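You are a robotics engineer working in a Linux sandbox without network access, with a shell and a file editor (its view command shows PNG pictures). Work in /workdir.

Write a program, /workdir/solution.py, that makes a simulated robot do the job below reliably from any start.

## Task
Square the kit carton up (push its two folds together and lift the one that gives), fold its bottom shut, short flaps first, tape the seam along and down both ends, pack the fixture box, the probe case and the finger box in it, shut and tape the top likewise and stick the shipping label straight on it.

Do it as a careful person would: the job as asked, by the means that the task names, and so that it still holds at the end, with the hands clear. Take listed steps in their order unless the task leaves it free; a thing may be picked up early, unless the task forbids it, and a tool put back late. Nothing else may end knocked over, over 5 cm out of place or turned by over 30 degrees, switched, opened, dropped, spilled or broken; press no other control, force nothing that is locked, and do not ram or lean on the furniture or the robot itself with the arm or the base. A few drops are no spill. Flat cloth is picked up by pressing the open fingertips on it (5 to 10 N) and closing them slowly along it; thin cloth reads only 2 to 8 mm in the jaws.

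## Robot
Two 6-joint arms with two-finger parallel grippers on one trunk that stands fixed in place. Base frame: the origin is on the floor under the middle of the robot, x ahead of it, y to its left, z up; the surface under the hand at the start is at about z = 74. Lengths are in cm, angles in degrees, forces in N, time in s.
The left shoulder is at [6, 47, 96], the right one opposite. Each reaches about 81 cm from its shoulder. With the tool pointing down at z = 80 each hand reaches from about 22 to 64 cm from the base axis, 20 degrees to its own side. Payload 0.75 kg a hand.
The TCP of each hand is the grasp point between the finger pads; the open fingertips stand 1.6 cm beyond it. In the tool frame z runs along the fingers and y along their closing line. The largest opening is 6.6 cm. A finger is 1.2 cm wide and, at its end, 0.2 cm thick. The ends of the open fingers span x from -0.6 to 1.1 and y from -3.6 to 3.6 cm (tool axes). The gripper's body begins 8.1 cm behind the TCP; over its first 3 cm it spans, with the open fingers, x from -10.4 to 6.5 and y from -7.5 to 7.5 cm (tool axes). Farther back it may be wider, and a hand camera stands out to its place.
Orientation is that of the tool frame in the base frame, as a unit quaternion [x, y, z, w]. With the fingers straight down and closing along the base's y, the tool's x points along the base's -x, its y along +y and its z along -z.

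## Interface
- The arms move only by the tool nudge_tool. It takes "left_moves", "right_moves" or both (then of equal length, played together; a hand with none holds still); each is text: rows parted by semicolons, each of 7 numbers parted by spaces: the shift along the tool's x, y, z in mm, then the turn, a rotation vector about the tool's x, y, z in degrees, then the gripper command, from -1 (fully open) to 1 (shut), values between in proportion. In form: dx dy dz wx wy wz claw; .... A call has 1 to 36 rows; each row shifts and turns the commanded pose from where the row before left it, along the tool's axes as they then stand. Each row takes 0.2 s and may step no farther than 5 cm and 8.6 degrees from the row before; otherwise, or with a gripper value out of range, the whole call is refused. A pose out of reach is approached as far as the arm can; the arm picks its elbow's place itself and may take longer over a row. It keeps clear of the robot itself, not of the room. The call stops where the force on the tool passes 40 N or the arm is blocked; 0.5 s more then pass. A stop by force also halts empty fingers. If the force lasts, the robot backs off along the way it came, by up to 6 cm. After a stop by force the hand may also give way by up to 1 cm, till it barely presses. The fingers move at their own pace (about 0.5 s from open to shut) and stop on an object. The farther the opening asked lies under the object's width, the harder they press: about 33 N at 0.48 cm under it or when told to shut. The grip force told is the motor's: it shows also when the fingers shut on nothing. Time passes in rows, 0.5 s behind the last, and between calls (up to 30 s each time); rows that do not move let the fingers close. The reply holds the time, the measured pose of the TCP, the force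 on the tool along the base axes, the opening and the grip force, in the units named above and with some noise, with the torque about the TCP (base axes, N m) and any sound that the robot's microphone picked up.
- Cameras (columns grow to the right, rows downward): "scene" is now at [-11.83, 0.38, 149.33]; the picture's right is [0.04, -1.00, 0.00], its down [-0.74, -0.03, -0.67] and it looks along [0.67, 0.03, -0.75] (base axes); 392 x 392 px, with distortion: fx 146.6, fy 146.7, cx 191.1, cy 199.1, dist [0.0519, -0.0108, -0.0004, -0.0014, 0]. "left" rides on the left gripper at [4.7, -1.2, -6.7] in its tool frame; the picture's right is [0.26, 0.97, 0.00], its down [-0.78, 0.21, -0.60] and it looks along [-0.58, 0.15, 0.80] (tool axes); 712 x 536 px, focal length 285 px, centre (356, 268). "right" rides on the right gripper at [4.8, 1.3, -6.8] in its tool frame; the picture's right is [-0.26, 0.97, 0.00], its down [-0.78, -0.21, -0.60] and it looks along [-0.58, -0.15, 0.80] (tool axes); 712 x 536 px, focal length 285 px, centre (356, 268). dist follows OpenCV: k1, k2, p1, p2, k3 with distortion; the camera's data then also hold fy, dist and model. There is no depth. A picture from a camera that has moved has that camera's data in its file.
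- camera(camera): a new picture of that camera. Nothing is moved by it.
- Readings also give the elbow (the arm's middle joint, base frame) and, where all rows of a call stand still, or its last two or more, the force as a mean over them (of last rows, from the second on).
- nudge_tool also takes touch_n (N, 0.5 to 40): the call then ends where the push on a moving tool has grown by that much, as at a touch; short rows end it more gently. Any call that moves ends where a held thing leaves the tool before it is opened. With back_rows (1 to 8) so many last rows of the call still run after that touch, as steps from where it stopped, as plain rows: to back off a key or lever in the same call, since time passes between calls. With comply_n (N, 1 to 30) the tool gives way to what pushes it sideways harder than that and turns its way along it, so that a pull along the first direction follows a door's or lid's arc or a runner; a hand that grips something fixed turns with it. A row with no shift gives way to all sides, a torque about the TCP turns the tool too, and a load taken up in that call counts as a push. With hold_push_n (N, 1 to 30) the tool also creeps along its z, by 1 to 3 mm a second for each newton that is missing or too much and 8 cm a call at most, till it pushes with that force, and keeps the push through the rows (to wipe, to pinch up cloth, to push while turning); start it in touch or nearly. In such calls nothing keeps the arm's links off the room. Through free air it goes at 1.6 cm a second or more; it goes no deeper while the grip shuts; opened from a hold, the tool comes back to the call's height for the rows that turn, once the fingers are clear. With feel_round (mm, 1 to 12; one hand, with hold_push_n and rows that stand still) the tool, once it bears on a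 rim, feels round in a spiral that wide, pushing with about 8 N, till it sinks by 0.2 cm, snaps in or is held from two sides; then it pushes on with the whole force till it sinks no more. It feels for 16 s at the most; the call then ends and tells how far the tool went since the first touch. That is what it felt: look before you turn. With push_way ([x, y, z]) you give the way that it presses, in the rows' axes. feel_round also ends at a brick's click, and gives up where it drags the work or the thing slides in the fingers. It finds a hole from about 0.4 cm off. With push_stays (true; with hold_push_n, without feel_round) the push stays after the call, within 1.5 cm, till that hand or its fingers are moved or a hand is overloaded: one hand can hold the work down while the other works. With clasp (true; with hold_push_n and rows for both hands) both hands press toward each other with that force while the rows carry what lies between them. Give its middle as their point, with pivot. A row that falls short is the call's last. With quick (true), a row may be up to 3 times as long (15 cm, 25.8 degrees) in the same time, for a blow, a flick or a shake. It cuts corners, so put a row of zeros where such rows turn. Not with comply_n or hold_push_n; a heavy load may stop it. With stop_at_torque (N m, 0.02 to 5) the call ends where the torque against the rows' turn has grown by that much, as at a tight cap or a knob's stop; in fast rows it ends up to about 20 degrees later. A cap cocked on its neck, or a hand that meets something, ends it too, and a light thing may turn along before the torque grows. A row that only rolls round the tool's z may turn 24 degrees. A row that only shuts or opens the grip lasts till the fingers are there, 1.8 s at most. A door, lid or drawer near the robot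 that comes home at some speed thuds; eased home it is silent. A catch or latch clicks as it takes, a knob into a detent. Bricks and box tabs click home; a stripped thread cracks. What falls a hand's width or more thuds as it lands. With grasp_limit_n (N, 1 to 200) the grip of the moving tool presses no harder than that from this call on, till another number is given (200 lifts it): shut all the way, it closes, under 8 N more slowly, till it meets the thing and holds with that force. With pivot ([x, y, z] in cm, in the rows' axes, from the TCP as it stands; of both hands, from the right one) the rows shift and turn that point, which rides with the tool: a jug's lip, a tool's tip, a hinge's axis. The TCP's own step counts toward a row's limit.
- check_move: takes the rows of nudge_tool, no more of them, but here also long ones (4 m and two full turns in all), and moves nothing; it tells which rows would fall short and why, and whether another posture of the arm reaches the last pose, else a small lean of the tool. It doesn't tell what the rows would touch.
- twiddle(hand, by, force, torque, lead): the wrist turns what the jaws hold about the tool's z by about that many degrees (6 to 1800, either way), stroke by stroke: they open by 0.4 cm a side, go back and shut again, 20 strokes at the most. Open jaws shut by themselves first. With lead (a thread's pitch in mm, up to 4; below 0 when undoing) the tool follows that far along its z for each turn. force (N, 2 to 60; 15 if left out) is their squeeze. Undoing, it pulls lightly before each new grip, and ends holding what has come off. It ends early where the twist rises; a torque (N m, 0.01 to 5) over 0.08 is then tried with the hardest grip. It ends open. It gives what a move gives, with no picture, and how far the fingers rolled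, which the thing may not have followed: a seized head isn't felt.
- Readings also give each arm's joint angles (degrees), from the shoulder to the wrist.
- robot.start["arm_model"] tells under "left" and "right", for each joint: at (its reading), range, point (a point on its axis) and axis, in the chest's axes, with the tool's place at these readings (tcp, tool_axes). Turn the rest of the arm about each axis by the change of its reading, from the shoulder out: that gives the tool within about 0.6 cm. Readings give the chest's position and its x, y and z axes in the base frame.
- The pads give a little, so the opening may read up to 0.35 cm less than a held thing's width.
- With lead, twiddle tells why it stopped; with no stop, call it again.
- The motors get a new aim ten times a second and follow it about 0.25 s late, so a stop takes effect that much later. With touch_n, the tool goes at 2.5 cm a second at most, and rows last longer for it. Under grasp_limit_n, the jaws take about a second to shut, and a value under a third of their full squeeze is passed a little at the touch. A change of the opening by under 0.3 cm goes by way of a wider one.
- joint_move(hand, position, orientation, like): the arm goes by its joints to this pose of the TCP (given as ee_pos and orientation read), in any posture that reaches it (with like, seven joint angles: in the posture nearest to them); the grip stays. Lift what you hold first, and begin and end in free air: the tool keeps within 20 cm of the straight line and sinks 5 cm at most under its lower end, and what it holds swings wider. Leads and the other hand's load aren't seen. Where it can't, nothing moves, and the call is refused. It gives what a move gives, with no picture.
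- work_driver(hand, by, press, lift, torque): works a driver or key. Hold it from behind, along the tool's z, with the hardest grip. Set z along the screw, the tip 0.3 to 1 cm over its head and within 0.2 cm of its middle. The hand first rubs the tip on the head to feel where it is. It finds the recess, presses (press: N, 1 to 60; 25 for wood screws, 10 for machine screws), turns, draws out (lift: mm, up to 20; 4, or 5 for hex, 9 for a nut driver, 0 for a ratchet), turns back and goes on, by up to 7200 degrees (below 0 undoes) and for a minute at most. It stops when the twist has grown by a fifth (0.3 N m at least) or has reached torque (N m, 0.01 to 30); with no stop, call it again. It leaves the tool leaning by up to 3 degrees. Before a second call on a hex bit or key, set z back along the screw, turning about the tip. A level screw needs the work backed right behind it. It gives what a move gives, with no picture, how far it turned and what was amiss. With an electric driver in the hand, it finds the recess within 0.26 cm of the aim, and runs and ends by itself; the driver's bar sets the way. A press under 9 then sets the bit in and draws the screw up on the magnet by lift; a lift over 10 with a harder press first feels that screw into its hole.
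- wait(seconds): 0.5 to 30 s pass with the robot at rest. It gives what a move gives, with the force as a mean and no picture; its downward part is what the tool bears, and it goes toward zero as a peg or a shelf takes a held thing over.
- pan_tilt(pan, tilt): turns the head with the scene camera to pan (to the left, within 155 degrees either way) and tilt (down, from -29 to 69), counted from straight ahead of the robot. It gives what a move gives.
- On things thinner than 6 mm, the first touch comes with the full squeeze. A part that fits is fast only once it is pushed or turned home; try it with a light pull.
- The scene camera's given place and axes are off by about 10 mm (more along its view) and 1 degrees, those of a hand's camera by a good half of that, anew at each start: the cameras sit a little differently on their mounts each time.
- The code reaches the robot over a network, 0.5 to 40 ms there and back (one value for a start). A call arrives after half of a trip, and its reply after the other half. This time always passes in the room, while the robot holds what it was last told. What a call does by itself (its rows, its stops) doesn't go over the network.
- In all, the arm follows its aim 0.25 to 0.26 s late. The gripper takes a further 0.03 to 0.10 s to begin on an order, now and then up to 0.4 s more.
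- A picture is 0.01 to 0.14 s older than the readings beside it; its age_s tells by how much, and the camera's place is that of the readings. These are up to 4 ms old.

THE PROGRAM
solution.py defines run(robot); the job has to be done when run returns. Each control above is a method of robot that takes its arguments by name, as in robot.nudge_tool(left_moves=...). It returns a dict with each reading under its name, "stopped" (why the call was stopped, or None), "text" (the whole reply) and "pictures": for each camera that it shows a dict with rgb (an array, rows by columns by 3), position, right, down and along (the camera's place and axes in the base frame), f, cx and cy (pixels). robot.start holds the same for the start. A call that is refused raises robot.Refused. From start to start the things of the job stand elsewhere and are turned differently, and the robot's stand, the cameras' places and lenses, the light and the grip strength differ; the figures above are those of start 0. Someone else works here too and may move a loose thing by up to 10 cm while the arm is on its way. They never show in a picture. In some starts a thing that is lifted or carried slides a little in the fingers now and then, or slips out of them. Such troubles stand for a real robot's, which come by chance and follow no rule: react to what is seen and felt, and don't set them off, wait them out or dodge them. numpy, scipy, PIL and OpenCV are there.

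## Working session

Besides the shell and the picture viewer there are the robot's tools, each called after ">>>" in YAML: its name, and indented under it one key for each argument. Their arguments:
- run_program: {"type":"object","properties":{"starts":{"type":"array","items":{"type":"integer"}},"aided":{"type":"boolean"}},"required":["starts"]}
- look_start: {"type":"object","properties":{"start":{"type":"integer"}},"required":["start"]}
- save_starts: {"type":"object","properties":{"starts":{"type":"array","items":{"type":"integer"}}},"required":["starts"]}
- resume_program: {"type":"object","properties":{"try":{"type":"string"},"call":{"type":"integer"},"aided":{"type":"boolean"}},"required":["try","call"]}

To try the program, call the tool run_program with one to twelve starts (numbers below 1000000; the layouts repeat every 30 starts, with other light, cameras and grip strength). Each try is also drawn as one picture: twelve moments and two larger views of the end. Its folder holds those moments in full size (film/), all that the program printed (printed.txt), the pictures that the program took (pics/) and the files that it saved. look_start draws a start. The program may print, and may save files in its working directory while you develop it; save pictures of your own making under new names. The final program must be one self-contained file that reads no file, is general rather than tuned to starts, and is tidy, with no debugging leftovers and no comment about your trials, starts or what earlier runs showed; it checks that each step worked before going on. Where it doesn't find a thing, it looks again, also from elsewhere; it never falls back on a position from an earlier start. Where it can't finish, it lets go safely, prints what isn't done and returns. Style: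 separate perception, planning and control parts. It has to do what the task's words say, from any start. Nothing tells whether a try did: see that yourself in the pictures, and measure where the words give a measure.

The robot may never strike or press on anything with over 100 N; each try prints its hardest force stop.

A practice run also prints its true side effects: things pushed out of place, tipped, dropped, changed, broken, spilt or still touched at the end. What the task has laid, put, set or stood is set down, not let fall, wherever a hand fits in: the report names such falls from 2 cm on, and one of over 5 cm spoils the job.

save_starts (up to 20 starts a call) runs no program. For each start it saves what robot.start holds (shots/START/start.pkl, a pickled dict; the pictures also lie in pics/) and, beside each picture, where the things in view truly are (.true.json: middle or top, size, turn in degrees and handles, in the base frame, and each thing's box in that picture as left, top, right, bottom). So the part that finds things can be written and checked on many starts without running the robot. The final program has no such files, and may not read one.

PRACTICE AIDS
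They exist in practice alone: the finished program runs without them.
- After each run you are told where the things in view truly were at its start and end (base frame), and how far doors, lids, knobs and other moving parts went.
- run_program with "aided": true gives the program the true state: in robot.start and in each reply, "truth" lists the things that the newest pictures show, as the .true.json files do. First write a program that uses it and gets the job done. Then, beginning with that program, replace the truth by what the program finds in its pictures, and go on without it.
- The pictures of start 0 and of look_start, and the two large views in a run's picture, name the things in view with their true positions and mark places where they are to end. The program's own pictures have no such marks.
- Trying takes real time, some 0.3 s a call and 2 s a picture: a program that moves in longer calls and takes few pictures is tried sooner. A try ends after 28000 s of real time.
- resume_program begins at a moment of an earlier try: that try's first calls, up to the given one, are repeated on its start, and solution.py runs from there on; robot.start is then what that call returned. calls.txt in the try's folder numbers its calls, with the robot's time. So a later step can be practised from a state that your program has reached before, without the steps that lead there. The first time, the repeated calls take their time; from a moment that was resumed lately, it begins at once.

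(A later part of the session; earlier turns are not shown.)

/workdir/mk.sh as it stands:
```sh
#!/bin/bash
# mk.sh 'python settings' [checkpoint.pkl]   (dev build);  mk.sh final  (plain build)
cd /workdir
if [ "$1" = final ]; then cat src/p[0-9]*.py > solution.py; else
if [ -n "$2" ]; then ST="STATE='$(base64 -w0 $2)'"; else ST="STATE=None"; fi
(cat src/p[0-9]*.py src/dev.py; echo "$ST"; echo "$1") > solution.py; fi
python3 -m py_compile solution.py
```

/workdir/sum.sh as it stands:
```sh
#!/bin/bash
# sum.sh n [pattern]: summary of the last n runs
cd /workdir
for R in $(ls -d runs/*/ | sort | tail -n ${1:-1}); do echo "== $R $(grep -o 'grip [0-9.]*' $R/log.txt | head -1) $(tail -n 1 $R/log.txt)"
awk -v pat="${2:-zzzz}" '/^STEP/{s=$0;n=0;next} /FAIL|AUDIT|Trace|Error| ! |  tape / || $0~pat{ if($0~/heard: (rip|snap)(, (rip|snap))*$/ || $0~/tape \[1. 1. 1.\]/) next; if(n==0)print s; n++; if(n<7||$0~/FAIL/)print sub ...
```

```bash
cd /workdir && cat src/p5_carton.py src/p6_tape.py
```

```text
# ======================================================================================
# Planning: handling the carton
# ======================================================================================

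WORK_PLACE = on_table(45, -6)
TURNING_PLACES = {1: WORK_PLACE, 2: on_table(40, -3), 3: on_table(37, -2)}  # where each quarter turn ends
TAPING_PLACE = on_table(37, -11, 50)
LABELLING_PLACE = on_table(41, -6, 15)
# Where the hands clasp the ends (x, z from their middle), and their roll and dip, for each quarter turn and for none
CLASPS = {1: (-1.2, 1.2, -45, 33), 2: (-1.2, 1.2, -45, 33), 3: (-2.7, 3.8, -65, 33), None: (0, 2.5, 0, 68)}
HEEL, TOE = np.array([0.6, 0, 1.6]), np.array([-0.6, 0, 1.6])  # the fingertips' edges on and off the camera's side
KNUCKLE = np.array([-0.75, 0, 1.1])  # on the fingers' edge, a little above the toe
HELD_LENGTH = HALF_LENGTH + CARD


def square_up(m, carton, ready):
    """Squeezes the carton's two folds together, so that the right one rises, and carries it to the work place."""
    def hands(angle, force, place, dip=74, lift=0):
        low = np.array([0, HALF_LENGTH, CARD])
        high = low + rot(X, -lift) @ [0, -2 * HALF_LENGTH - 2 * HALF_WIDTH * cos(angle), 2 * HALF_WIDTH * sin(angle)]
        way = place[:3, :3] @ unit(high - low)
        brace = np.interp(angle, [0, 20, 40], [4, 3, 0]) + max(0, force - 15)  # the table's friction backs the left hand
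        fold = low + [0, 1.2 * sin(dip) + angle / 90 * CARD, np.interp(angle, [20, 40], [-CARD, -0.1])]
        left = place @ tip_at(fold, pointing(-90, dip), HEEL)
        right = place @ tip_at(high + 0.3 * Z, pointing(90, np.interp(angle, [20, 90], [78, 92])), KNUCKLE)
        return (left, min(force, 15) * way * [1, 1, 0] - brace * Z), (right, -force * way)
    first = FLAT if carton.shear < 6 else min(carton.shear, 45)
    floor = carton.place @ frame(HALF_WIDTH * cos(carton.shear) * Y)  # under the wall that lies on the table
    (left, _), (right, _), along = *hands(first, 0, floor), floor[:3, 1]
    for arm in m.arms.values():
        m.set_opening(arm, OPEN_WIDTH)
    m.travel(22, left=shifted(left, 2 * (Z - along)), right=shifted(right, 2 * (Z + along)))  # clear of things beside it
    ready()
    m.move(shifted(left, 2 * Z + 0.8 * along), shifted(right, 2 * Z - along), step=0.8)
    m.move((shifted(left, 0.6 * along), -3 * Z), shifted(right, -0.6 * along), step=0.5)
    m.move(*hands(first, 10, floor), step=0.3)
    for angle, force in ((FLAT, 22), (6, 22), (12, 20), (20, 16), (30, 12), (45, 7)):
        if angle >= first:
            m.move(*hands(angle, force, floor), step=0.3 if angle < 25 else 0.8, turn=3)
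    m.play(hands(45, 4, floor, 74, 2), hands(50, 4, WORK_PLACE, 40, 2),
           *[hands(angle, 3, WORK_PLACE, 38, 1) for angle in (65, 80, 90)], step=0.8, turn=3)


def lock_square(m):
    """Holds the squared carton down and starts a short flap, whose edges then keep the walls from springing back."""
    def finger(angle, gap=0.0):
        turn = rot(Z, -angle)
        point = [-SHORT_HINGE, -HALF_LENGTH, HALF_WIDTH] + turn @ [-5.5, -0.6 - gap, 0]
        return WORK_PLACE @ tip_at(point, pointing(70, 25)), turn @ (3 * Y * (gap == 0))
    left, right = m.left, m.right
    m.go(right, (about(apply(right.goal, KNUCKLE), X, -20) @ right.goal, right.push), step=0.5, turn=3)
    m.go(right, (right.goal, Y - 10 * Z), rest=1)
    press = WORK_PLACE @ tip_at([0, 7.5, 2 * (HALF_WIDTH + CARD) - 0.2], pointing(-90, 50), HEEL)
    m.go(left, [shifted(left.goal, [0, 2, 3]), shifted(left.goal, [0, 4, 20]), shifted(press, 2 * Z)], step=2)
    m.go(left, (press, -14 * Z), step=0.5, rest=1)
    m.go(right, shifted(right.goal, [0, -2, 4]), step=1)
    fold = [finger(0, 2)] + [finger(angle) for angle in range(0, 81, 10)]
    m.set_opening(right, 0)
    m.travel(22, right=[finger(0, 4)] + fold)
    m.go(right, fold, step=0.8)
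    m.go(right, [finger(40, 1), finger(10, 5)], step=1.5)
    m.go(left, shifted(left.goal, 3 * Z), step=1)
    return Carton(WORK_PLACE, LYING, 84, (0, 0, 0, 43))


def carry(m, carton, place, tips, ready):
    """Clasps the carton by its ends and sets it down at a place, tipped away from the robot by a quarter turn or none."""
    def hands(share, gap=0.0, lift=0.0):
        angle = 90 * share
        height = carton.middle * cos(angle) + moved.middle * sin(angle) if tips else carton.middle
        middle = shifted(between(carton.place, place, share), (height + lift) * Z)
        body = middle @ frame(R=rot(Y, tips * angle))
        return [(body @ tip_at([x, side * (HELD_LENGTH + gap), z], rot(Y, roll) @ pointing(-90 * side, dip), TOE),
                 -side * middle[:3, 1] * (8 if gap == 0 else 0)) for side in (1, -1)]
    moved = replace(carton, place=place, turns=carton.turns + tips)
    x, z, roll, dip = CLASPS[moved.turns if tips else None]
    stages = [hands(0, 2), hands(0, 0.5), hands(0), hands(0)] + [hands(k / 10, lift=1.5) for k in range(11)]
    stages += [hands(1, lift=0.25), hands(1, 0.3), hands(1, 2)]
    m.set_opening(m.left, 0)
    m.set_opening(m.right, OPEN_WIDTH)
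    m.travel(carton.middle + 12, left=[stage[0] for stage in stages], right=[stage[1] for stage in stages])
    ready()
    m.play(*stages[1:4], step=0.6)
    m.play(*stages[4:-3], step=1.5, turn=4)
    m.play(*stages[-3:], step=0.5)
    return moved


def spread_flaps(m, carton, ready):
    """Bends the upper long flaps outward, out of the hands' way."""
    def hands(angle, radius=6.3, gap=0.0, moment=0.0):
        stage = []
        for side in (1, -1):
            turn = rot(Y, side * angle)
            point = [side * HALF_WIDTH, 0, carton.middle + LONG_HINGE] + turn @ [-side * (0.5 + gap), 0, radius]
            stage.append((carton.place @ tip_at(point, pointing(-80 * side, 56)),
                          carton.place[:3, :3] @ turn @ X * side * moment / radius))
        return stage
    stages = [hands(0, 11, 2), hands(0, gap=2), hands(0, moment=10)] + [hands(angle, moment=40) for angle in (12, 25, 40)]
    stages += [hands(20), hands(10, gap=1.5), hands(0, 11, 2)]
    for arm in m.arms.values():
        m.set_opening(arm, 0)
    m.travel(carton.lid + 13, left=[stage[0] for stage in stages], right=[stage[1] for stage in stages])
    ready()
    m.play(*stages[1:6], step=0.8)
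    m.play(*stages[6:], step=1.5)
    return carton.folded(-14, 0)


def fold_short_flaps(m, carton, ready):
    """Bends the upper short flaps right in, so that they spring back no farther than level, and carries the carton on.

    The walls wedge the bent flaps; a squeeze toward the carton's two sharp corners frees them.
    """
    def outside(lean, depth, gap=0.0, force=0.0, down=0.0, skew=0.0, at=carton.place):
        return [(at @ tip_at([side * skew, side * (HELD_LENGTH + gap), hinge - depth],
                             rot(X, -side * lean) @ pointing(0, 90), [0, side * OPEN_WIDTH / 2, 1.6]),
                 at[:3, :3] @ [-side * force * skew / HALF_LENGTH, -side * force, -down]) for side in (1, -1)]

    def inside(lean, force):
        return [(carton.place @ tip_at([0, side * (HALF_LENGTH - CARD), hinge],
                                       rot(X, -side * lean) @ pointing(0, 90), [0, -side * OPEN_WIDTH / 2, -3.4]),
                 side * force * carton.place[:3, 1]) for side in (1, -1)]
    hinge, target, corner = carton.middle + SHORT_HINGE, TAPING_PLACE, 2.5 * (carton.turns - 2)
    bend = [outside(45, 1.5, 6.5), outside(45, 1.5, 2, 6), outside(45, 1.5, 0, 10), outside(30, 1.8, 0, 5, 3),
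            outside(30, 5.8, 0.3, 0, 5), inside(22, 7), inside(14, 10)]
    for arm in m.arms.values():
        m.set_opening(arm, OPEN_WIDTH)
    m.travel(hinge + FLAP + 5, left=[stage[0] for stage in bend], right=[stage[1] for stage in bend])
    ready()
    m.play(*bend[1:], step=0.8, turn=3)
    bent = all(np.linalg.norm(arm.off_goal()) < 2.5 for arm in m.arms.values())
    m.play(inside(22, 0), outside(30, 5.8, 1.2), outside(30, 1, 1.2), outside(35, 1.3, 1.2, skew=corner), step=1.5)
    if not bent:
        raise Failure("a short flap would not bend in")
    m.play(*[outside(35, 1.3, 0, force, 1, corner) for force in (3, 6, 10)], step=0.4, rest=2)
    m.play(outside(30, 1.5, 0, 5, skew=corner), outside(30, 1.3, 0, 5, skew=corner, at=target), step=0.8, turn=3)
    m.play(outside(30, 1.5, 0.5, skew=corner, at=target), outside(35, 1.5, 2, skew=corner, at=target),
           outside(35, -3, 6, at=target), step=1, turn=3)
    return replace(carton, place=target).folded(np.mean(carton.upper[:2]), 92)


def fold_long_flaps(m, carton, ready):
    """The right hand folds the near long flap; the left backs the carton, folds the far one and then holds both."""
    def on_flap(side, angle, radius, y, gap, moment):
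        turn = rot(Y, -side * angle)
        force = (gap == 0) * np.interp(angle, [0, 12, 90], [0.2, 0.8, 1]) * moment / radius
        point = [side * HALF_WIDTH, y, carton.middle + LONG_HINGE] + turn @ [side * (CARD + gap), 0, radius]
        return point, place[:3, :3] @ turn @ X * -side * force

    def near(angle, gap=0.0, moment=45):
        point, force = on_flap(-1, max(angle, near_rest), 6.3, -0.5, gap, moment)
        return place @ tip_at(point, pointing(0, 50), TOE if angle < 50 else HEEL), force

    def far(angle, gap=0.0, moment=50, radius=5.4, y=9, dip=50):
        point, force = on_flap(1, max(angle, far_rest), radius, y, gap, moment)
        return place @ tip_at(point, pointing(-90, dip), HEEL + [0, OPEN_WIDTH / 2, 0]), force

    def backing(angle, gap=0.0):
        return far(angle, gap, 45, 6.3, 1.5, 46)
    place, (near_rest, far_rest) = carton.place, carton.upper[:2]
    for arm in m.arms.values():
        m.set_opening(arm, OPEN_WIDTH)
    if far_rest > 35:  # both have been down before, and the left hand's two fingers press them home
        hold, force = far(90, moment=85)
        m.travel(carton.lid + 15, left=[shifted(hold, 8 * Z), hold])
        ready()
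        m.go(m.left, [shifted(hold, 5 * Z), (shifted(hold, 3 * Z), force), (hold, 1.3 * force), (hold, force)], step=0.6, rest=1)
        return carton.folded(90, 92)
    m.travel(carton.lid + 15, left=[backing(far_rest, 3.5), backing(14), far(far_rest, 1), far(45), far(90)],
             right=[near(near_rest, 2), near(45), near(90)])
    ready()
    angles = ((near_rest, far_rest), (near_rest + 12, far_rest + 8), (25, 14), (35, 14), (45, 12), (55, 8), (70, 3))
    m.play(*[(backing(b), near(a)) for a, b in angles], (backing(0, 1), near(80)), (backing(far_rest / 2, 2), near(90)), step=0.7)
    m.move(far(far_rest / 2, 1), near(90, moment=80), step=1.5)
    m.go(m.left, [far(angle) for angle in range(0, 91, 10)] + [far(90, moment=85)], step=0.7, rest=1)
    shut = all(arm.off_goal()[2] < 1.2 for arm in m.arms.values())
    m.go(m.right, [shifted(m.right.goal, 3 * Z), shifted(m.right.goal, place[:3, :3] @ [-2, -6, 8])], step=1.5)
    if not shut:
        raise Failure("a long flap would not go down")
    return carton.folded(90, 92)


# ======================================================================================
# Planning: taping
# ======================================================================================

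GUN_PINCH = frame(GUN_HOLD + 0.3 * Z, pointing(0, 90, 180))  # the hand on the lying gun
NOSE, SWIVEL_POINT = np.array([15.0, -4.0, -2.9]), GUN_HOLD - 0.7 * Z
GUN_GRIP = about(SWIVEL_POINT, Y, -54) @ GUN_PINCH  # with the handle's end against the palm
NOSE_CREEP = 1.2  # how far the gun slides ahead as its handle is lowered
GUN_GIVE = 0.075  # degrees by which the gun yields in the jaws for each N cm
TAB = 4.4  # how far down the ends the roller goes
END_PRESS = 5.7


def swivel_path(gun):
    """Hand poses that raise the gun's handle while its nose rests on the table.

    Pinched lightly, the handle swivels in along the fingers, where it can't pry them open.
    """
    return [gun @ about(NOSE, Y, 0.7 * angle) @ about(SWIVEL_POINT, Y, -angle) @ GUN_PINCH
            for angle in range(0, 61, 10)]


def hoisted(arm, gun, carton):
    """The hand's pose with the gun drawn in toward the shoulder and hanging higher than the carton."""
    x, y = arm.shoulder[:2] + 37 * unit(apply(gun, GUN_HOLD)[:2] - arm.shoulder[:2])
    return frame([x, y, TABLE + carton.lid + 22], gun[:3, :3] @ pointing(0, 88, 180))


def gun_axes(tilt):
    """The gun nose down over the seam; at a tilt under 90 its handle leans ahead."""
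    return rot(X, tilt - 90) @ np.array([-Z, -Y, -X]).T


def gun_hand(carton, grip, y, z, tilt, force=np.zeros(3)):
    """The hand's pose with the roller's axle at y along the seam and z over the lid, pressing with a force."""
    gun = carton.place @ tip_at([0, y, carton.lid + z], gun_axes(tilt), ROLLER)
    return gun @ about(GUN_HOLD, Z, GUN_GIVE * np.cross(ROLLER - GUN_HOLD, force @ gun[:3, :3])[2]) @ grip


def grasp_gun(m, gun, carton, ready):
    """Pinches the handle, which turns the gun as far as the wrist's range asks for. Gives the gun's new pose."""
    def margin(pose):
        return min(3, *(arm.margin(arm.postures(hand)[0]) for hand in [*swivel_path(pose), hoisted(arm, pose, carton)]))
    arm = m.right
    turns = sorted(range(-20, 10), key=lambda turn: max(-turn, 3 * turn))  # rather away from the leaflet
    gun = max((gun @ about(GUN_HOLD, Z, turn) for turn in turns), key=margin)
    m.set_opening(arm, 5)
    m.travel(RIM, right=[shifted(gun @ GUN_PINCH, 4 * Z), *swivel_path(gun)])
    ready()
    m.go(arm, gun @ GUN_PINCH, step=0.7)
    m.settle(arm)
    m.grip(arm, 0)
    if not 1.5 < arm.width < 2.8:
        raise Failure("the tape gun's handle isn't in the jaws")
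    return gun


def raise_gun(m, gun, carton):
    """Lifts the gripped gun and holds it nose down before the carton's right end."""
    arm = m.right
    m.grip(arm, 0, grasp_limit_n=8)
    m.go(arm, swivel_path(gun)[1:], step=1.2)
    m.grip(arm, 0, grasp_limit_n=200)
    arm.load = np.r_[GUN_WEIGHT, apply(inv(GUN_GRIP), GUN_MASS_CENTRE)]
    arm.contact = apply(inv(GUN_GRIP), ROLLER)
    m.go(arm, hoisted(arm, gun, carton), step=2, turn=4)
    m.go(arm, arm.swing_to(arm.postures(gun_hand(carton, GUN_GRIP, -16, 4, 100))[0]), step=2, turn=5)
    m.settle(arm)


def return_gun(m, gun, carton):
    """Lays the gun back as it was raised."""
    arm = m.right
    path = swivel_path(gun @ frame(-NOSE_CREEP * X))
    m.go(arm, arm.swing_to(arm.postures(hoisted(arm, gun, carton))[0]), step=2, turn=5)
    m.go(arm, [shifted(path[-1], 3 * Z), path[-1]], step=1.5, turn=3)
    arm.unload()
    m.grip(arm, 0, grasp_limit_n=8)
    m.go(arm, path[-2::-1], step=1)
    m.grip(arm, 5, grasp_limit_n=200)
    m.go(arm, shifted(arm.goal, 8 * Z), step=1.5)


def lay_tape(m, carton, grip):
    """Rolls the tape up the right end, along the seam and down the left end, and tips the blade in to cut it.

    On the ends the roller presses only a little harder than the tape needs to take, or the gun would twist in the jaws.
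    """
    def at(y, z, slope, tilt, press, pull=1.0, gap=0.0):
        normal, ahead = np.array([0, sin(slope), cos(slope)]), np.array([0, cos(slope), -sin(slope)])
        _, y, z = [0, y, z] + (ROLLER_RADIUS + gap) * normal
        force = carton.place[:3, :3] @ (pull * ahead - press * normal)
        return gun_hand(carton, grip, y, z, tilt, force), force

    def until_heard(sound, values, waypoint):
        m.heard.clear()
        for value in values:
            m.go(right, waypoint(value), step=0.4, turn=3, rest=2)
            if sound in m.heard:
                return value
        return None
    left, right, end = m.left, m.right, HELD_LENGTH
    m.go(right, at(-end, -TAB, -90, 113, 0, 0, 1.5), step=1.5)
    m.settle(right)
    m.go(right, at(-end, -TAB, -90, 113, END_PRESS, 0), step=0.4, rest=3)
    m.go(right, at(-end, -1, -90, 113, END_PRESS, 0.5), step=0.3, turn=3, rest=1)
    m.go(right, [at(-end, -0.6, -90, 112, 1), at(-end, 0, -90, 108, 0, gap=0.6),
                 at(-end, ROLLER_RADIUS + 0.6, -90, 100, 0, gap=0.2), at(0.8 - end, 0, 0, 95, 0, gap=0.6)], step=0.5, turn=3)
    m.go(right, [at(1 - end, 0, 0, 92, 7), at(0, 0, 0, 90, 8)], step=0.5, turn=3)
    aside = carton.place @ tip_at([6.5, 3, carton.lid], pointing(-137, 40), HEEL)  # out of the gun's way
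    m.go(left, shifted(left.goal, 2.5 * Z), step=1)
    m.set_opening(left, 0)
    m.go(left, [shifted(aside, 2.5 * Z + 6 * carton.place[:3, 1]), shifted(aside, 2.5 * Z)], step=1.5)
    m.go(left, (aside, -16 * Z), step=0.6, rest=1)
    m.go(right, [at(end - 3, 0, 0, 85, 8), at(end - 1.5, 0, 0, 83, 6), at(end, 0, 0, 80, 1), at(end + 2, 0, 0, 70, 0)],
         step=0.5, turn=3)
    m.go(right, [at(end, -0.8, 90, 42, 0, gap=0.8), at(end, -1.2, 90, 36, END_PRESS)], step=0.5, turn=3, rest=3)
    m.go(right, at(end, 0.2 - TAB, 90, 37, END_PRESS), step=0.4, turn=3)
    tilt = until_heard("snap", range(44, 69, 4), lambda tilt: at(
        end, 0.5 - TAB, 90, tilt, END_PRESS, 0, max(0, (gun_axes(tilt) @ (ROLLER - BLADE))[1] - ROLLER_RADIUS)))
    m.go(right, [at(end, 1 - TAB, 90, tilt or 68, 0, 0, 1.2), at(end, 4, 90, 70, 0, 0, 1.5)], step=1)
    m.go(right, gun_hand(carton, grip, -12, 5, 90), step=2)
    m.go(left, shifted(left.goal, 4 * Z), step=1)
```

```bash
cd /workdir && cat src/p7_pack.py src/p4b_find.py
```

```text
# ======================================================================================
# Planning: packing and labelling
# ======================================================================================

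RIM = 2 * LONG_HINGE + CARD / 2 + FLAP  # the height of the open upright carton
LABEL_OFFSET = -4.2  # from the seam


class Berth:
    """Where a box goes in the carton, by which hand, and how that hand leans to keep clear of the flaps."""

    def __init__(self, box, hand, x, level, heading, dip, lean, play):
        self.box, self.hand, self.level = box, hand, level
        self.play = play  # how far it may lie toward an end before it is in a short flap's way
        width, height = box.size[1:]
        self.grip = tip_at([0, 0, max(0.8, height - 2.4) - height / 2], pointing(0, dip))
        self.rest = frame([x, 0, level + height / 2], rot(Z, heading))
        self.entry = frame([x, 0, level + width / 2 * abs(sin(lean))], rot(Y, lean) @ rot(Z, heading)) @ frame(height / 2 * Z)

    def has(self, pose):
        """Whether a box with that pose in the carton's frame lies in the berth."""
        x, y, z = abs(pose[:3, 3] - self.rest[:3, 3])
        return x < 1.2 and y < self.play and z < 1 and abs(pose[:3, 0] @ self.rest[:3, 0]) > cos(10)


BERTHS = [Berth(PROBE_CASE, "left", -2.9, FLOOR, -90, 80, 15, 0.55),
          Berth(FINGER_BOX, "right", 2.9, FLOOR, 90, 80, -15, 1.2),
          Berth(FIXTURE_BOX, "left", 2.4, FLOOR + FINGER_BOX.size[2], 0, 72, 0, 0.55)]


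def clearance(pose, carton):
    """How far the open hand keeps from the walls and flaps of the open upright carton, be it inside or outside."""
    x, y, z = apply(inv(carton.place) @ pose, HAND_BODY).T
    flare = -np.tan(np.radians(np.where(x < 0, *carton.upper[:2]))) * np.clip(z - carton.lid, 0, FLAP)
    depth = np.minimum(HALF_WIDTH + flare - abs(x), HALF_LENGTH - abs(y))
    return np.maximum(depth if carton.holds(pose[:3, 3]) else -depth - CARD, z - RIM).min()


def gap(pose, obstacles):
    """How far the open hand keeps from the nearest of some blocks."""
    return min((abs(apply(inv(place) @ pose, HAND_BODY)) - halves).max(1).min() for place, halves in obstacles)


def box_grasp(arm, berth, box, carton, obstacles):
    """The best pose from which to grip a box: from either end and, where reach or room ask for it, leaning or askew."""
    def merit(choice):
        cost, pose = choice
        reach = max(min(arm.margin(q), arm.margin(arm.inverse(shifted(pose, 7 * Z), q))) * (1 if q[4] > 0 else 0.3)
                    for q in arm.postures(pose))
        return min(15, reach * (1 if reach > 0 else 4), 10 * clearance(pose, carton), 10 * gap(pose, obstacles)) - cost
    return max(((abs(lean) / 3 + abs(skew) / 3, box @ frame(R=rot(Z, flip + skew) @ rot(X, lean)) @ berth.grip)
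                for flip in (0, 180) for lean in range(-24, 25, 8) for skew in range(-24, 25, 8)), key=merit)[1]


def pick_box(m, berth, grasp, carton, ready):
    arm, inside = m.arms[berth.hand], carton.holds(grasp[:3, 3])
    m.set_opening(arm, berth.box.size[1] + (1.2 if inside else 2.4))
    m.travel(RIM + 5.5, **{arm.name: [shifted(grasp, 9 * Z), grasp]})
    ready()
    m.go(arm, shifted(grasp, 4 * Z), step=1.5)
    m.go(arm, grasp, step=0.7)
    m.grip(arm, 0)
    if abs(arm.width - berth.box.size[1]) > 0.7:
        raise Failure(f"the {berth.box.name} isn't in the jaws")


def set_box_down(m, berth, down):
    """Carries the box in the hand over the carton's rim, sets it down with the hand at a pose, and lets it go."""
    arm = m.arms[berth.hand]
    m.go(arm, shifted(arm.goal, 5 * Z), step=1.5)
    m.travel(RIM + 5.5, **{arm.name: [shifted(down, 2.5 * Z), down]})
    m.go(arm, down, step=0.5, rest=1)
    if arm.width < berth.box.size[1] - 0.7:
        raise Failure(f"the {berth.box.name} has slipped out")
    m.grip(arm, berth.box.size[1] + 0.9)
    m.go(arm, shifted(down, 4 * Z), step=1)


def label_pinch(label, back=0.0, up=0.0):
    """The hand's pose at the label's free end, the jaws over and under it."""
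    return label @ tip_at([1.2 - LABEL.size[0] / 2 - back, 0, up], pointing(0, 22, -90))


def peel_label(m, label):
    arm = m.left
    m.set_opening(arm, 2.5)
    m.travel(12, left=[label_pinch(label, 5, 1), label_pinch(label)])
    m.go(arm, label_pinch(label, 2.5), step=1)
    m.settle(arm, within=0.1)
    m.go(arm, label_pinch(label), step=0.7)
    m.settle(arm)
    m.grip(arm, 0)
    m.go(arm, [label_pinch(label, *way) for way in ((1.4, 0.3), (3.4, 1), (6.4, 2), (10.4, 3), (12.4, 8))], step=0.7)


def lay_label(m, carton):
    """Lowers the label's hanging end on the near flap, lays the rest down and draws the finger out from under it."""
    def at(y, z):
        return carton.place @ tip_at([LABEL_OFFSET, y, carton.lid + z], pointing(-90, 22, -90))
    arm = m.left
    m.travel(carton.lid + 12, left=[at(2.5, 8), at(4.2, 0.6)])
    m.go(arm, at(2.5, 6.5), step=1)
    m.settle(arm, within=0.1)
    m.go(arm, [at(2.6, 5.1), at(3.3, 3.9), at(3.9, 2.1), at(4.2, 0.6)], step=0.5)
    m.grip(arm, 1.0)
    m.go(arm, [at(5.2, 1), at(6.5, 1), at(8, 1.1), at(10, 3)], step=0.4)
    m.go(arm, [at(12, 8), at(12, 12) @ frame(R=rot(Z, 80))], step=1.5)


def rub_label(m, carton, label):
    """The left hand holds the carton while the right one strokes the label from its middle to both ends."""
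    def finger(x, up=0.0):
        point = apply(label, [x, 0, 0])
        return (tip_at([*point[:2], TABLE + carton.lid + up], carton.place[:3, :3] @ pointing(90, 70), HEEL), -6 * Z * (up == 0))
    hold = carton.place @ tip_at([5.5, 9, carton.lid], pointing(-110, 45), HEEL)
    m.set_opening(m.left, 0)
    m.set_opening(m.right, 3.5)
    m.travel(carton.lid + 10, left=[shifted(hold, 3 * Z), hold], right=[finger(0, 3), finger(5), finger(-5)])
    m.go(m.left, (hold, -14 * Z), step=0.6)
    for end in (5.2, -5.2):
        m.go(m.right, [finger(0, 1.5), finger(0), finger(end), finger(end, 1.5)], step=0.6)
    m.move(shifted(hold, 5 * Z), finger(-5, 5), step=1.5)


# ======================================================================================
# Perception: finding and checking the things
# ======================================================================================

CARTON_SPREADS = [5, 5, 8, 2] + [5] * 8
BACKDROP = 63.0  # behind this x stands the leaflet, whose pictures have the colour of card
SEEN = 0.4  # the likeness from which a thing counts as found


def find_flat_carton(view):
    """The flat carton, roughly, or None."""
    card = morph(paint(view.unrolled(on_table(50, 0), 30, 50, 2), "card"), cv2.MORPH_OPEN, 13)
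    for rim in cv2.findContours(card, cv2.RETR_EXTERNAL, cv2.CHAIN_APPROX_SIMPLE)[0]:
        corners = cv2.boxPoints(cv2.minAreaRect(rim)) / 2 + [20, -50]
        across, along = sorted(np.diff(corners[:3], axis=0), key=np.linalg.norm)
        lengths = np.linalg.norm([across, along], axis=1)
        if abs(lengths - [2 * (LONG_HINGE + FLAP), 2 * (HALF_LENGTH + HALF_WIDTH)]).max() < 4:
            return Carton(on_table(*corners.mean(0), wrap(heading_of(along) - 90, 180)))
    return None


def fit_outline(views, model, spreads, leeway):
    """Fits numbers from which a model gives the carton, within a leeway in cm.

    Gives that carton and, for each view that shows enough of it, the share of its outline that fits.
    """
    def gaps(x):
        blocks = model(x).blocks()
        return [outline_gaps(blocks, view, rim) for view, rim in zip(views, rims)]
    numbers = np.zeros(len(spreads))
    for near, scales in ((leeway, (30, 10, 3)), (1, (2, 1))):
        carton = model(numbers)
        masks = [paint(view.colour, "card") | paint(view.colour, "amber") & (carton.bottom[0] > 45) for view in views]
        rims = [outline_rays(view, mask, carton.blocks(), near * view.pixels_per_cm(carton.place))
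                for view, mask in zip(views, masks)]
        numbers = fit(lambda x: np.concatenate(gaps(x)), spreads, numbers, scales)
    counted = [gap[(gap < 2.5) | ~view.looks_past(BACKDROP, rim)] for view, rim, gap in zip(views, rims, gaps(numbers))]
    return model(numbers), [np.mean(abs(gap) < 2.5) for gap in counted if len(gap) > 25] or [0.0]


def calibrate(views, flat):
    """Finds the joints' offsets, the arms' lean and the cameras' mounts with which all views agree on the flat carton."""
    def model(x):
        for camera, own in zip(cameras, x[3:].reshape(-1, 14)):
            camera.mount = twist(own[:6])
            if camera.arm:
                foot = frame(camera.arm.shoulder)
                camera.arm.offset, camera.arm.lean = own[6:12], foot @ twist([0, 0, 0, *own[12:], 0]) @ inv(foot)
        for view in views:
            view.place()
        return flat.changed(np.r_[x[:3], np.zeros(9)])
    cameras, spreads = list(dict.fromkeys(view.camera for view in views)), [3, 3, 3]
    for camera in cameras:
        spreads += [0.4, 0.4, 1, 0.5, 0.5, 0.5] + [3] * 6 + [0.4] * 2 if camera.arm else [1, 1, 2] + [1] * 11
    return fit_outline(views, model, spreads, 6)


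def fit_carton(views, guesses, leeway=6):
    """The carton that, starting from one of the guesses, fits the views best, and the share of its outline that fits."""
    fits = [fit_outline(views, guess.changed, CARTON_SPREADS, leeway) for guess in guesses]
    return max(((carton, np.mean(shares)) for carton, shares in fits), key=lambda found: found[1])


def find_thing(view, thing, middle, span, allowed=None):
    """A thing that lies level, within a span (x, y) of a point: its pose, with x away from the robot, and its likeness."""
    pose, score = search(view, thing, frame(middle), [*span, 0, 0, 0, thing.period / 2], allowed)
    return frame(pose[:3, 3], rot(Z, wrap(heading_of(pose[:3, 0]), thing.period))), score


def find_inside(view, box, carton, level):
    """A box in the upright carton: its pose and likeness. It is taken to lie at that level unless another pose fits much better."""
    def at(height):
        return find_thing(view, box, apply(carton.place, [0, 0, height + box.size[2] / 2]), (11, 11), carton.holds)
    found = at(level)
    for height in {FLOOR, FLOOR + 3} - {level} if found[1] < 0.6 else ():
        found = max(found, at(height), key=lambda other: other[1] - 0.1 * (other is not found))
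    if 0.15 < found[1] < 0.55:
        found = max(found, search(view, box, found[0], [1.5, 1.5, 2, 35, 25, 8]), key=lambda other: other[1] - 0.1 * (other is not found))
    return found


def agree(thing, A, B, within):
    """Whether two level poses of a thing are much the same."""
    turn = wrap(heading_of(A[:3, 0]) - heading_of(B[:3, 0]), thing.period)
    return np.linalg.norm(A[:3, 3] - B[:3, 3]) < within and abs(turn) < 8 * within


def tape_shows(views, carton):
    """The shares of the right end, the seam and the left end on which tape is seen."""
    end, lid, shares = HALF_LENGTH + CARD, carton.lid, []
    for first, last, normal in (((-end, lid - 1), (-end, lid - 3), -Y), ((1 - end, lid), (end - 1, lid), Z),
                                ((end, lid - 1), (end, lid - 3), Y)):
        points = apply(carton.place, [[[x, y, z] for x in (-1, 1, -5.5, 5.5)] for y, z in np.linspace(first, last, 12)])
        taped = np.zeros((12, 2), bool)
        for view in views:
            if (view.pose[:3, 3] - points[0, 0]) @ carton.place[:3, :3] @ normal > 0:
                colour = sample(cv2.GaussianBlur(view.colour, (0, 0), 1), view.project(points)) + 0.02
                warmth = np.log(colour[..., 0] / colour[..., 2])
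                taped |= warmth[:, :2] > np.maximum(warmth[:, 2:].max(1, keepdims=True), 0.45) + 0.12
        shares.append(taped.mean())
    return shares


class Sight:
    """The robot's cameras."""

    def __init__(self, motion):
        self.motion = motion
        self.cameras = {name: Camera(picture, motion.arms.get(name)) for name, picture in motion.robot.start["pictures"].items()}

    def view(self, name):
        return View(self.motion.picture(name), self.cameras[name])

    def viewpoint(self, arm, target, R, distance):
        """The tool pose with axes R from which the hand's camera sees the target clear of the fingers."""
        seat = self.cameras[arm.name].seat
        return arm.raised(tip_at(target, R, apply(seat, distance * unit([0, -0.3, 1]))), TABLE)
```

```bash
cd /workdir && ./mk.sh 'TRIES=5' && echo ok
```

```text
ok
```

>>> run_program:
  starts: [7,12,0]
  aided: true

```text
start 7: the program ran to its end; ended at 1176 s after 634 calls; force stops 0; side effects: none; picture: runs/074_start7/film.png
truly, at the start (base frame, cm): kit carton middle [50.5, 0.9, 74.2], turned -107.0 degrees; fixture box middle [37.4, 24.1, 76.2], turned 35.0 degrees; kit carton inside top [46.3, 2.2, 82.8], turned -107.0 degrees; probe case middle [49.2, 35.2, 75.4], turned 172.0 degrees; finger box middle [37.7, -31.3, 75.7], turned -65.0 degrees; shipping label middle [66.0, 27.9, 81.5], turned -69.0 degrees; kit carton back bottom flap middle [36.6, -12.6, 75.2], turned to 0.0 degrees (shut 90.0, open 0.0); kit carton left bottom flap middle [42.9, 6.9, 74.9], turned to 0.0 degrees (shut 90.0, open 0.0); kit carton front bottom flap middle [41.6, 3.6, 74.2], turned to 0.0 degrees (shut 90.0, open 0.0); kit carton back wall middle [45.6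, -15.4, 75.2], turned to 178.0 degrees (shut 90.0, open 0.0); kit carton left wall middle [51.6, 4.3, 74.9], turned to 2.0 degrees (shut 90.0, open 0.0); kit carton back top flap middle [54.6, -18.1, 75.2], turned to 0.0 degrees (shut 90.0, open 0.0); kit carton front top flap middle [59.5, -1.8, 74.2], turned to 0.0 degrees (shut 90.0, open 0.0); kit carton left top flap middle [60.2, 1.7, 74.9], turned to 0.0 degrees (shut 90.0, open 0.0); label feeder middle [68.4, 28.9, 77.7], turned -69.0 degrees
truly, at the end (base frame, cm): kit carton middle [49.3, -3.7, 79.2], turned -76.0 degrees; shipping label middle [36.8, -7.3, 84.5], turned -167.0 degrees; kit carton right top flap middle [42.6, -13.7, 83.8], turned to 90.9 degrees (shut 90.0, open 0.0); kit carton right wall middle [43.7, -17.9, 79.2], turned to 87.7 degrees (shut 90.0, open 0.0); kit carton back top flap middle [36.7, -7.4, 84.3], turned to 90.0 degrees (shut 90.0, open 0.0); kit carton back wall middle [32.5, -8.4, 79.2], turned to 92.3 degrees (shut 90.0, open 0.0); kit carton front top flap middle [45.1, -4.7, 84.3], turned to 90.3 degrees (shut 90.0, open 0.0); kit carton left wall middle [38.0, 5.8, 79.2], turned to 87.7 degrees (shut 90.0, open 0.0); kit carton left top flap middle [39.2, 1.7, 83.8], turned to 91.0 degrees (shut 90.0, open 0.0); red tape gun middle [63.8, -39.5, 76.9], turned 15.0 degrees
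truly, parts that move: kit carton back bottom flap turns from 90 (shut) to 0 (open) degrees: 0 at the start, -4.3 to 90.3 on the way, 90 at the end; kit carton left bottom flap turns from 90 (shut) to 0 (open) degrees: 0 at the start, 0 to 172 on the way, 89.7 at the end; kit carton front bottom flap turns from 90 (shut) to 0 (open) degrees: 0 at the start, -1.4 to 90.4 on the way, 90 at the end; kit carton back wall turns from 90 (shut) to 0 (open) degrees: 178 at the start, 87.9 to 178 on the way, 92.3 at the end; kit carton left wall turns from 90 (shut) to 0 (open) degrees: 2 at the start, 2 to 92.1 on the way, 87.7 at the end; kit carton back top flap turns from 90 (shut) to 0 (open) degrees: 0 at the start, -36 to 90.3 on the way, 90 at the end; kit carton front top flap turns from 90 (shut) to 0 (open) degrees: 0 at the start, -36.3 to 90.3 on the way, 90.3 at the end; kit carton left top flap turns from 90 (shut) to 0 (open) degrees: 0 at the start, 0 to 172 on the way, 91 at the end
The carton is packed, taped and labelled.

start 12: the program did not end by itself; ended at 685 s after 376 calls; force stops 0; side effects: pk probes was dropped, not set down; probe case was let fall 27 cm into its place; picture: runs/074_start12/film.png
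truly, at the start (base frame, cm): kit carton middle [48.0, -1.5, 74.2], turned -90.0 degrees; fixture box middle [39.3, 33.2, 76.2], turned 90.0 degrees; kit carton inside top [43.5, -1.5, 82.8], turned -90.0 degrees; probe case middle [48.1, 24.8, 75.4], turned -85.0 degrees; finger box middle [39.5, -42.3, 75.7], turned -85.0 degrees; shipping label middle [63.4, 25.6, 81.5], turned -68.0 degrees; kit carton left bottom flap middle [39.0, 2.0, 74.9], turned to 0.0 degrees (shut 90.0, open 0.0); kit carton front bottom flap middle [38.6, -1.5, 74.2], turned to 0.0 degrees (shut 90.0, open 0.0); kit carton left wall middle [48.0, 2.0, 74.9], turned to 2.0 degrees (shut 90.0, open 0.0); kit carton back bottom flap middle [38.6, -18.5, 75.2], turned to 0.0 degrees (shut 90.0, open 0.0); kit carton left top flap middle [57.0, 2.0, 74.9], turned to 0.0 degrees (shut 90.0, open 0.0); kit carton back wall middle [48.0, -18.5, 75.2], turned to 178.0 degrees (shut 90.0, open 0.0); kit carton front top flap middle [57.4, -1.5, 74.2], turned to 0.0 degrees (shut 90.0, open 0.0); label feeder middle [65.8, 26.6, 77.7], turned -68.0 degrees; kit carton back top flap middle [57.4, -18.5, 75.2], turned to 0.0 degrees (shut 90.0, open 0.0)
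truly, at the end (base frame, cm): kit carton middle [43.9, -1.7, 79.2], turned -90.0 degrees; fixture box middle [39.3, 33.2, 76.2], turned 90.0 degrees; kit carton inside top [35.3, -1.7, 74.8], turned -90.0 degrees; probe case middle [28.3, 1.7, 76.8], turned -91.0 degrees; finger box middle [39.2, -41.9, 75.7], turned -84.0 degrees; shipping label middle [63.4, 25.6, 81.5], turned -68.0 degrees; kit carton back top flap middle [25.5, -2.3, 88.5], turned to -14.8 degrees (shut 90.0, open 0.0); kit carton left top flap middle [35.3, 10.2, 88.2], turned to 0.0 degrees (shut 90.0, open 0.0); kit carton right top flap middle [35.2, -14.2, 88.2], turned to -0.0 degrees (shut 90.0, open 0.0); kit carton front top flap middle [45.0, -1.7, 88.5], turned to -14.4 degrees (shut 90.0, open 0.0); kit carton back wall middle [26.6, -2.3, 79.2], turned to 92.3 degrees (shut 90.0, open 0.0); kit carton left wall middle [35.3, 10.2, 79.2], turned to 87.7 degrees (shut 90.0, open 0.0); kit carton right wall middle [35.2, -14.2, 79.2], turned to 87.7 degrees (shut 90.0, open 0.0); kit carton left bottom flap middle [35.4, 5.9, 74.6], turned to 89.9 degrees (shut 90.0, open 0.0); kit carton back bottom flap middle [30.9, -2.3, 74.2], turned to 90.1 degrees (shut 90.0, open 0.0); kit carton front bottom flap middle [39.6, -1.7, 74.2], turned to 90.2 degrees (shut 90.0, open 0.0)
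truly, parts that move: kit carton left bottom flap turns from 90 (shut) to 0 (open) degrees: 0 at the start, 0 to 172 on the way, 89.9 at the end; kit carton front bottom flap turns from 90 (shut) to 0 (open) degrees: 0 at the start, -1.4 to 90.4 on the way, 90.2 at the end; kit carton left wall turns from 90 (shut) to 0 (open) degrees: 2 at the start, 2 to 92.1 on the way, 87.7 at the end; kit carton back bottom flap turns from 90 (shut) to 0 (open) degrees: 0 at the start, -4.6 to 90.3 on the way, 90.1 at the end; kit carton left top flap turns from 90 (shut) to 0 (open) degrees: 0 at the start, 0 to 0 on the way, 0 at the end; kit carton back wall turns from 90 (shut) to 0 (open) degrees: 178 at the start, 87.9 to 178 on the way, 92.3 at the end; kit carton front top flap turns from 90 (shut) to 0 (open) degrees: 0 at the start, -35.2 to 0.8 on the way, -14.4 at the end; kit carton back top flap turns from 90 (shut) to 0 (open) degrees: 0 at the start, -36.4 to 5.1 on the way, -14.8 at the end
Trying to pack the probe case: the probe case doesn't lie in its place.
Trying to pack the probe case: the probe case isn't in the jaws.

start 0: the program ran to its end; ended at 1146 s after 612 calls; force stops 0; side effects: none; picture: runs/074_start0/film.png
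truly, at the start (base frame, cm): kit carton middle [48.0, 3.5, 74.2], turned -90.0 degrees; fixture box middle [37.5, 27.2, 76.2], turned -162.0 degrees; kit carton inside top [43.5, 3.5, 82.8], turned -90.0 degrees; probe case middle [48.6, 27.9, 75.4], turned -80.0 degrees; finger box middle [35.8, -29.9, 75.7], turned -81.0 degrees; shipping label middle [60.7, 31.7, 81.5], turned -107.0 degrees; kit carton back bottom flap middle [38.6, -13.5, 75.2], turned to 0.0 degrees (shut 90.0, open 0.0); kit carton back wall middle [48.0, -13.5, 75.2], turned to 178.0 degrees (shut 90.0, open 0.0); kit carton front bottom flap middle [38.6, 3.5, 74.2], turned to 0.0 degrees (shut 90.0, open 0.0); kit carton left bottom flap middle [39.0, 7.0, 74.9], turned to 0.0 degrees (shut 90.0, open 0.0); kit carton left wall middle [48.0, 7.0, 74.9], turned to 2.0 degrees (shut 90.0, open 0.0); kit carton back top flap middle [57.4, -13.5, 75.2], turned to 0.0 degrees (shut 90.0, open 0.0); label feeder middle [63.2, 30.9, 77.7], turned -107.0 degrees; kit carton left top flap middle [57.0, 7.0, 74.9], turned to 0.0 degrees (shut 90.0, open 0.0); kit carton front top flap middle [57.4, 3.5, 74.2], turned to 0.0 degrees (shut 90.0, open 0.0); red tape gun middle [51.6, -42.4, 76.9], turned 26.0 degrees
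truly, at the end (base frame, cm): kit carton middle [49.9, -4.3, 79.2], turned -77.0 degrees; shipping label middle [37.5, -7.5, 84.5], turned -167.0 degrees; kit carton right top flap middle [43.0, -14.2, 83.8], turned to 91.3 degrees (shut 90.0, open 0.0); kit carton right wall middle [44.1, -18.4, 79.2], turned to 87.7 degrees (shut 90.0, open 0.0); kit carton back top flap middle [37.3, -7.8, 84.3], turned to 90.1 degrees (shut 90.0, open 0.0); kit carton back wall middle [33.1, -8.7, 79.2], turned to 92.3 degrees (shut 90.0, open 0.0); kit carton front top flap middle [45.6, -5.2, 84.3], turned to 90.3 degrees (shut 90.0, open 0.0); kit carton left wall middle [38.8, 5.4, 79.2], turned to 87.7 degrees (shut 90.0, open 0.0); kit carton left top flap middle [39.9, 1.2, 83.8], turned to 91.7 degrees (shut 90.0, open 0.0); red tape gun middle [51.8, -42.7, 76.9], turned 24.0 degrees; label feeder middle [63.2, 30.9, 77.7], turned -107.0 degrees
truly, parts that move: kit carton back bottom flap turns from 90 (shut) to 0 (open) degrees: 0 at the start, -5.3 to 90.3 on the way, 90 at the end; kit carton back wall turns from 90 (shut) to 0 (open) degrees: 178 at the start, 87.9 to 178 on the way, 92.3 at the end; kit carton front bottom flap turns from 90 (shut) to 0 (open) degrees: 0 at the start, -1.4 to 90.4 on the way, 90.1 at the end; kit carton left bottom flap turns from 90 (shut) to 0 (open) degrees: 0 at the start, 0 to 172 on the way, 89.8 at the end; kit carton left wall turns from 90 (shut) to 0 (open) degrees: 2 at the start, 2 to 92.1 on the way, 87.7 at the end; kit carton back top flap turns from 90 (shut) to 0 (open) degrees: 0 at the start, -35.3 to 90.3 on the way, 90.1 at the end; kit carton left top flap turns from 90 (shut) to 0 (open) degrees: 0 at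 the start, 0 to 172 on the way, 91.7 at the end; kit carton front top flap turns from 90 (shut) to 0 (open) degrees: 0 at the start, -35.2 to 90.3 on the way, 90.3 at the end
Trying to pack the probe case: the probe case doesn't lie in its place.
The carton is packed, taped and labelled.
```

```bash
cd /workdir; ./sum.sh 3 inside; sed -n '/STEP 8/,$p' runs/074_start12/log.txt | cut -c1-170 | tail -n 42
```

```text
== runs/074_start0/ grip 32.2 calls 612 t 1146.2 cpu 80
STEP 4 shut and tape the bottom call 110 t=225
   AUDIT #156 arms 2.1 apart
   AUDIT #157 arms 2.4 apart
   AUDIT #158 arms 2.3 apart
   AUDIT #162 arms 2.0 apart
STEP 7 spread its flaps call 248 t=516
   AUDIT #250 arms 1.8 apart
STEP 8 pack the probe case call 259 t=532
  inside probe case 0.62 [-2.9  0.8  2.2] 93 | true (array([-2.6,  0.8,  2.1]), -89.0, 0)
FAIL the probe case doesn't lie in its place
   AUDIT #307 left margin -5 at [ 60.  46.  11.   0. 133.   2.] step 9
   AUDIT #308 left margin -5 at [ 60.  46.  11.   0. 133.   2.] step 16
STEP 8 pack the probe case call 315 t=617
  inside probe case 0.62 [-2.8  0.7  2.2] 93 | true (array([-2.6,  0.8,  2.1]), -89.0, 0)
  inside probe case 0.62 [-2.9  0.1  2.2] 94 | true (array([-2.6,  0.1,  2.1]), -89.0, 0)
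STEP 9 pack the finger box call 356 t=677
  inside finger box 0.83 [ 3.2 -0.   2.5] 89 | true (array([ 3.3, -0.2,  2.4]), 89.0, 0)
STEP 10 pack the fixture box call 400 t=748
  inside fixture box 0.76 [2.4 0.1 6.5] -0 | true (array([2.4, 0.2, 6.4]), 180.0, 0)
STEP 12 shut and tape the top call 463 t=846
   AUDIT #470 right margin 3 at [ 49.  13. 126. -47.   3.  49.] step 9
   AUDIT #473 right margin 3 at [ 49.  13. 126. -47.   3.  49.] step 20
   AUDIT #514 left margin 10 at [ 62.  24. 102.  -2.  10.   3.] step 47
   AUDIT #516 arms 2.1 apart
   AUDIT #517 arms 2.3 apart
   AUDIT #518 arms 2.3 apart
The carton is packed, taped and labelled.
== runs/074_start12/ grip 32.0   #376 see probe case hand 0.50 [42.8  4.3 79.2] 89 t0 | ([28.3, 1.7, 76.8], -91.0, 90)
STEP 1 square the carton up call 38 t=79
   AUDIT #55 left body z 74.4
   AUDIT #58 left body z 74.4
STEP 4 shut and tape the bottom call 119 t=231
   AUDIT #167 arms 2.3 apart
   AUDIT #169 arms 2.4 apart
   AUDIT #174 arms 2.4 apart
STEP 7 spread its flaps call 258 t=522
   AUDIT #260 arms 2.3 apart
STEP 8 pack the probe case call 271 t=540
  inside probe case 0.67 [-2.9 -0.6  2.2] 93 | true (array([-2.7, -0.5,  2.1]), -91.0, 0)
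FAIL the probe case doesn't lie in its place
   AUDIT #324 left margin -9 at [ 60.  47.  11.   1. 133.   2.] step 9
   AUDIT #325 left margin -9 at [ 60.  47.  11.   1. 133.   2.] step 16
STEP 8 pack the probe case call 332 t=619
  inside probe case 0.65 [-3.  -0.5  2.2] 90 | true (array([-2.7, -0.5,  2.1]), -91.0, 0)
FAIL the probe case isn't in the jaws
   #360 ! heard: thud
== runs/074_start7/ grip 31.6 calls 634 t 1176.3 cpu 70
STEP 1 square the carton up call 38 t=81
   AUDIT #53 left body z 74.8
   AUDIT #56 left body z 74.8
STEP 4 shut and tape the bottom call 118 t=233
   AUDIT #151 right margin 4 at [  5.  41.  53.  -0.  86. 170.] step 4
   AUDIT #152 right margin 4 at [  5.  41.  53.  -0.  86. 170.] step 3
   AUDIT #154 right margin 4 at [  5.  51.  65.  -0.  64. 170.] step 1
   AUDIT #157 right margin 4 at [  5.  51.  65.  -0.  64. 170.] step 2
   AUDIT #159 right margin 4 at [  5.   6.  71.   0.  99. 170.] step 3
   AUDIT #160 right margin 4 at [  5.   3.  69.   0. 106. 170.] step 4
STEP 7 spread its flaps call 265 t=538
   AUDIT #267 arms 2.1 apart
STEP 8 pack the probe case call 281 t=558
  inside probe case 0.70 [-2.8 -0.3  2.2] 90 | true (array([-2.8, -0.2,  2.1]), 90.0, 0)
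STEP 9 pack the finger box call 330 t=628
  inside finger box 0.80 [2.9 0.4 2.5] 91 | true (array([2.9, 0.5, 2.3]), 91.0, 3)
STEP 10 pack the fixture box call 382 t=703
  inside fixture box 0.81 [ 2.1 -0.4  6.5] -2 | true (array([ 2.1, -0.4,  6.2]), -1.0, 3)
STEP 12 shut and tape the top call 457 t=817
   AUDIT #466 right margin 2 at [ 49.  12. 126. -15.   2.  15.] step 4
   AUDIT #469 right margin 2 at [ 49.  12. 126. -15.   2.  15.] step 9
   AUDIT #487 right margin 4 at [  5.  41.  53.  -0.  86. 170.] step 4
   AUDIT #488 right margin 4 at [  5.  41.  53.  -0.  86. 170.] step 3
   AUDIT #494 right margin 4 at [  5.  51.  65.  -0.  64. 170.] step 1
   AUDIT #497 right margin 4 at [  5.  51.  65.  -0.  64. 170.] step 2
STEP 14 stick the label on call 562 t=1043
   AUDIT #593 left margin 2 at [  51.   13.   92.  -72.   68. -172.] step 5
   AUDIT #594 left margin 2 at [  51.   13.   92.  -72.   68. -172.] step 2
The carton is packed, taped and labelled.
STEP 8 pack the probe case call 271 t=540
  #279 see tape gun scene 0.38 [ 46.9 -45.3  76.9] 22 t0 | ([48.4, -45.2, 76.9], 19.0, 0)
  #286 see probe case scene 0.81 [48.  24.4 75.4] -84 t0 | ([48.1, 24.8, 75.4], -85.0, 0)
  #291 see probe case hand 0.62 [48.2 24.9 75.4] -84 t0 | ([48.1, 24.8, 75.4], -85.0, 0)
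  #295 see probe case hand 0.59 [48.2 24.4 75.4] -86 t0 | ([48.1, 24.8, 75.4], -85.0, 0)
  #315 fit 2 0.91 (36.9 -2.4) -4.0 t3 sh88 [88 89 92 92] [-15 -14 1 -1] | bb=90 bt=-15 ft=-14 lb=90 lw=88 rb=90 [36.9 -2.1 79.2]
  #323 see probe case hand 0.67 [33.9 -2.8 76.2] 89 t0 | ([34.2, -2.5, 76.1], -94.0, 0)
  inside probe case 0.67 [-2.9 -0.6  2.2] 93 | true (array([-2.7, -0.5,  2.1]), -91.0, 0)
FAIL the probe case doesn't lie in its place
     #323 l p[ 30. 5.3 104. ] e[0.1 0. 0. ] 0d F[-6 11 -6] w6.6 r p[ 30.2 -29.9 102. ] e[ 0. 0.2 -0.1] 0d F[-3 -3 -3] w6.6 | bb=90 bt=-15 fb=90 ft=-14 lb=90 lw=88 [36.9 -
   AUDIT #324 left margin -9 at [ 60.  47.  11.   1. 133.   2.] step 9
   AUDIT #325 left margin -9 at [ 60.  47.  11.   1. 133.   2.] step 16
  #332 fit 2 0.92 (36.9 -2.5) -4.0 t3 sh88 [88 89 92 92] [-15 -14 1 -1] | bb=90 bt=-15 ft=-14 lb=90 lw=88 rb=90 [36.9 -2.1 79.2]
STEP 8 pack the probe case call 332 t=619
  #339 see tape gun scene 0.34 [ 47.  -45.5  76.9] 21 t0 | ([48.4, -45.2, 76.9], 19.0, 0)
  #347 see probe case hand 0.65 [33.9 -2.8 76.2] -94 t0 | ([34.2, -2.5, 76.1], -94.0, 0)
  inside probe case 0.65 [-3.  -0.5  2.2] 90 | true (array([-2.7, -0.5,  2.1]), -91.0, 0)
  #352 see probe case hand 0.62 [34.2 -2.8 76.2] 84 t0 | ([34.2, -2.5, 76.1], -94.0, 0)
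FAIL the probe case isn't in the jaws
     #355 l p[34.4 -2.3 76.8] e[ 0.3 0.2 -0.3] 0d F[ 2 -1 5] w2.7 r p[ 29.9 -30.2 102. ] e[-0.2 -0.1 0. ] 0d F[1 1 0] w6.6 | bb=90 bt=-15 fb=90 ft=-14 lb=90 lw=88 rb=90 [
   #360 ! heard: thud
  #365 fit 2 0.92 (35.3 -2.3) -1.3 t3 sh87 [88 89 92 92] [-15 -15 1 -1] | bb=90 bt=-15 ft=-14 lb=90 lw=88 rb=90 [35.2 -2.  79.2]
STEP 8 pack the probe case call 365 t=665
  #372 see tape gun scene 0.21 [ 47.  -45.2  76.9] 21 t0 | ([48.4, -45.2, 76.9], 19.0, 0)
  #376 see probe case hand 0.45 [43.9  4.6 76.2] 84 t0 | ([28.3, 1.7, 76.8], -91.0, 90)
  #376 see probe case hand 0.50 [42.8  4.3 79.2] 89 t0 | ([28.3, 1.7, 76.8], -91.0, 90)
```

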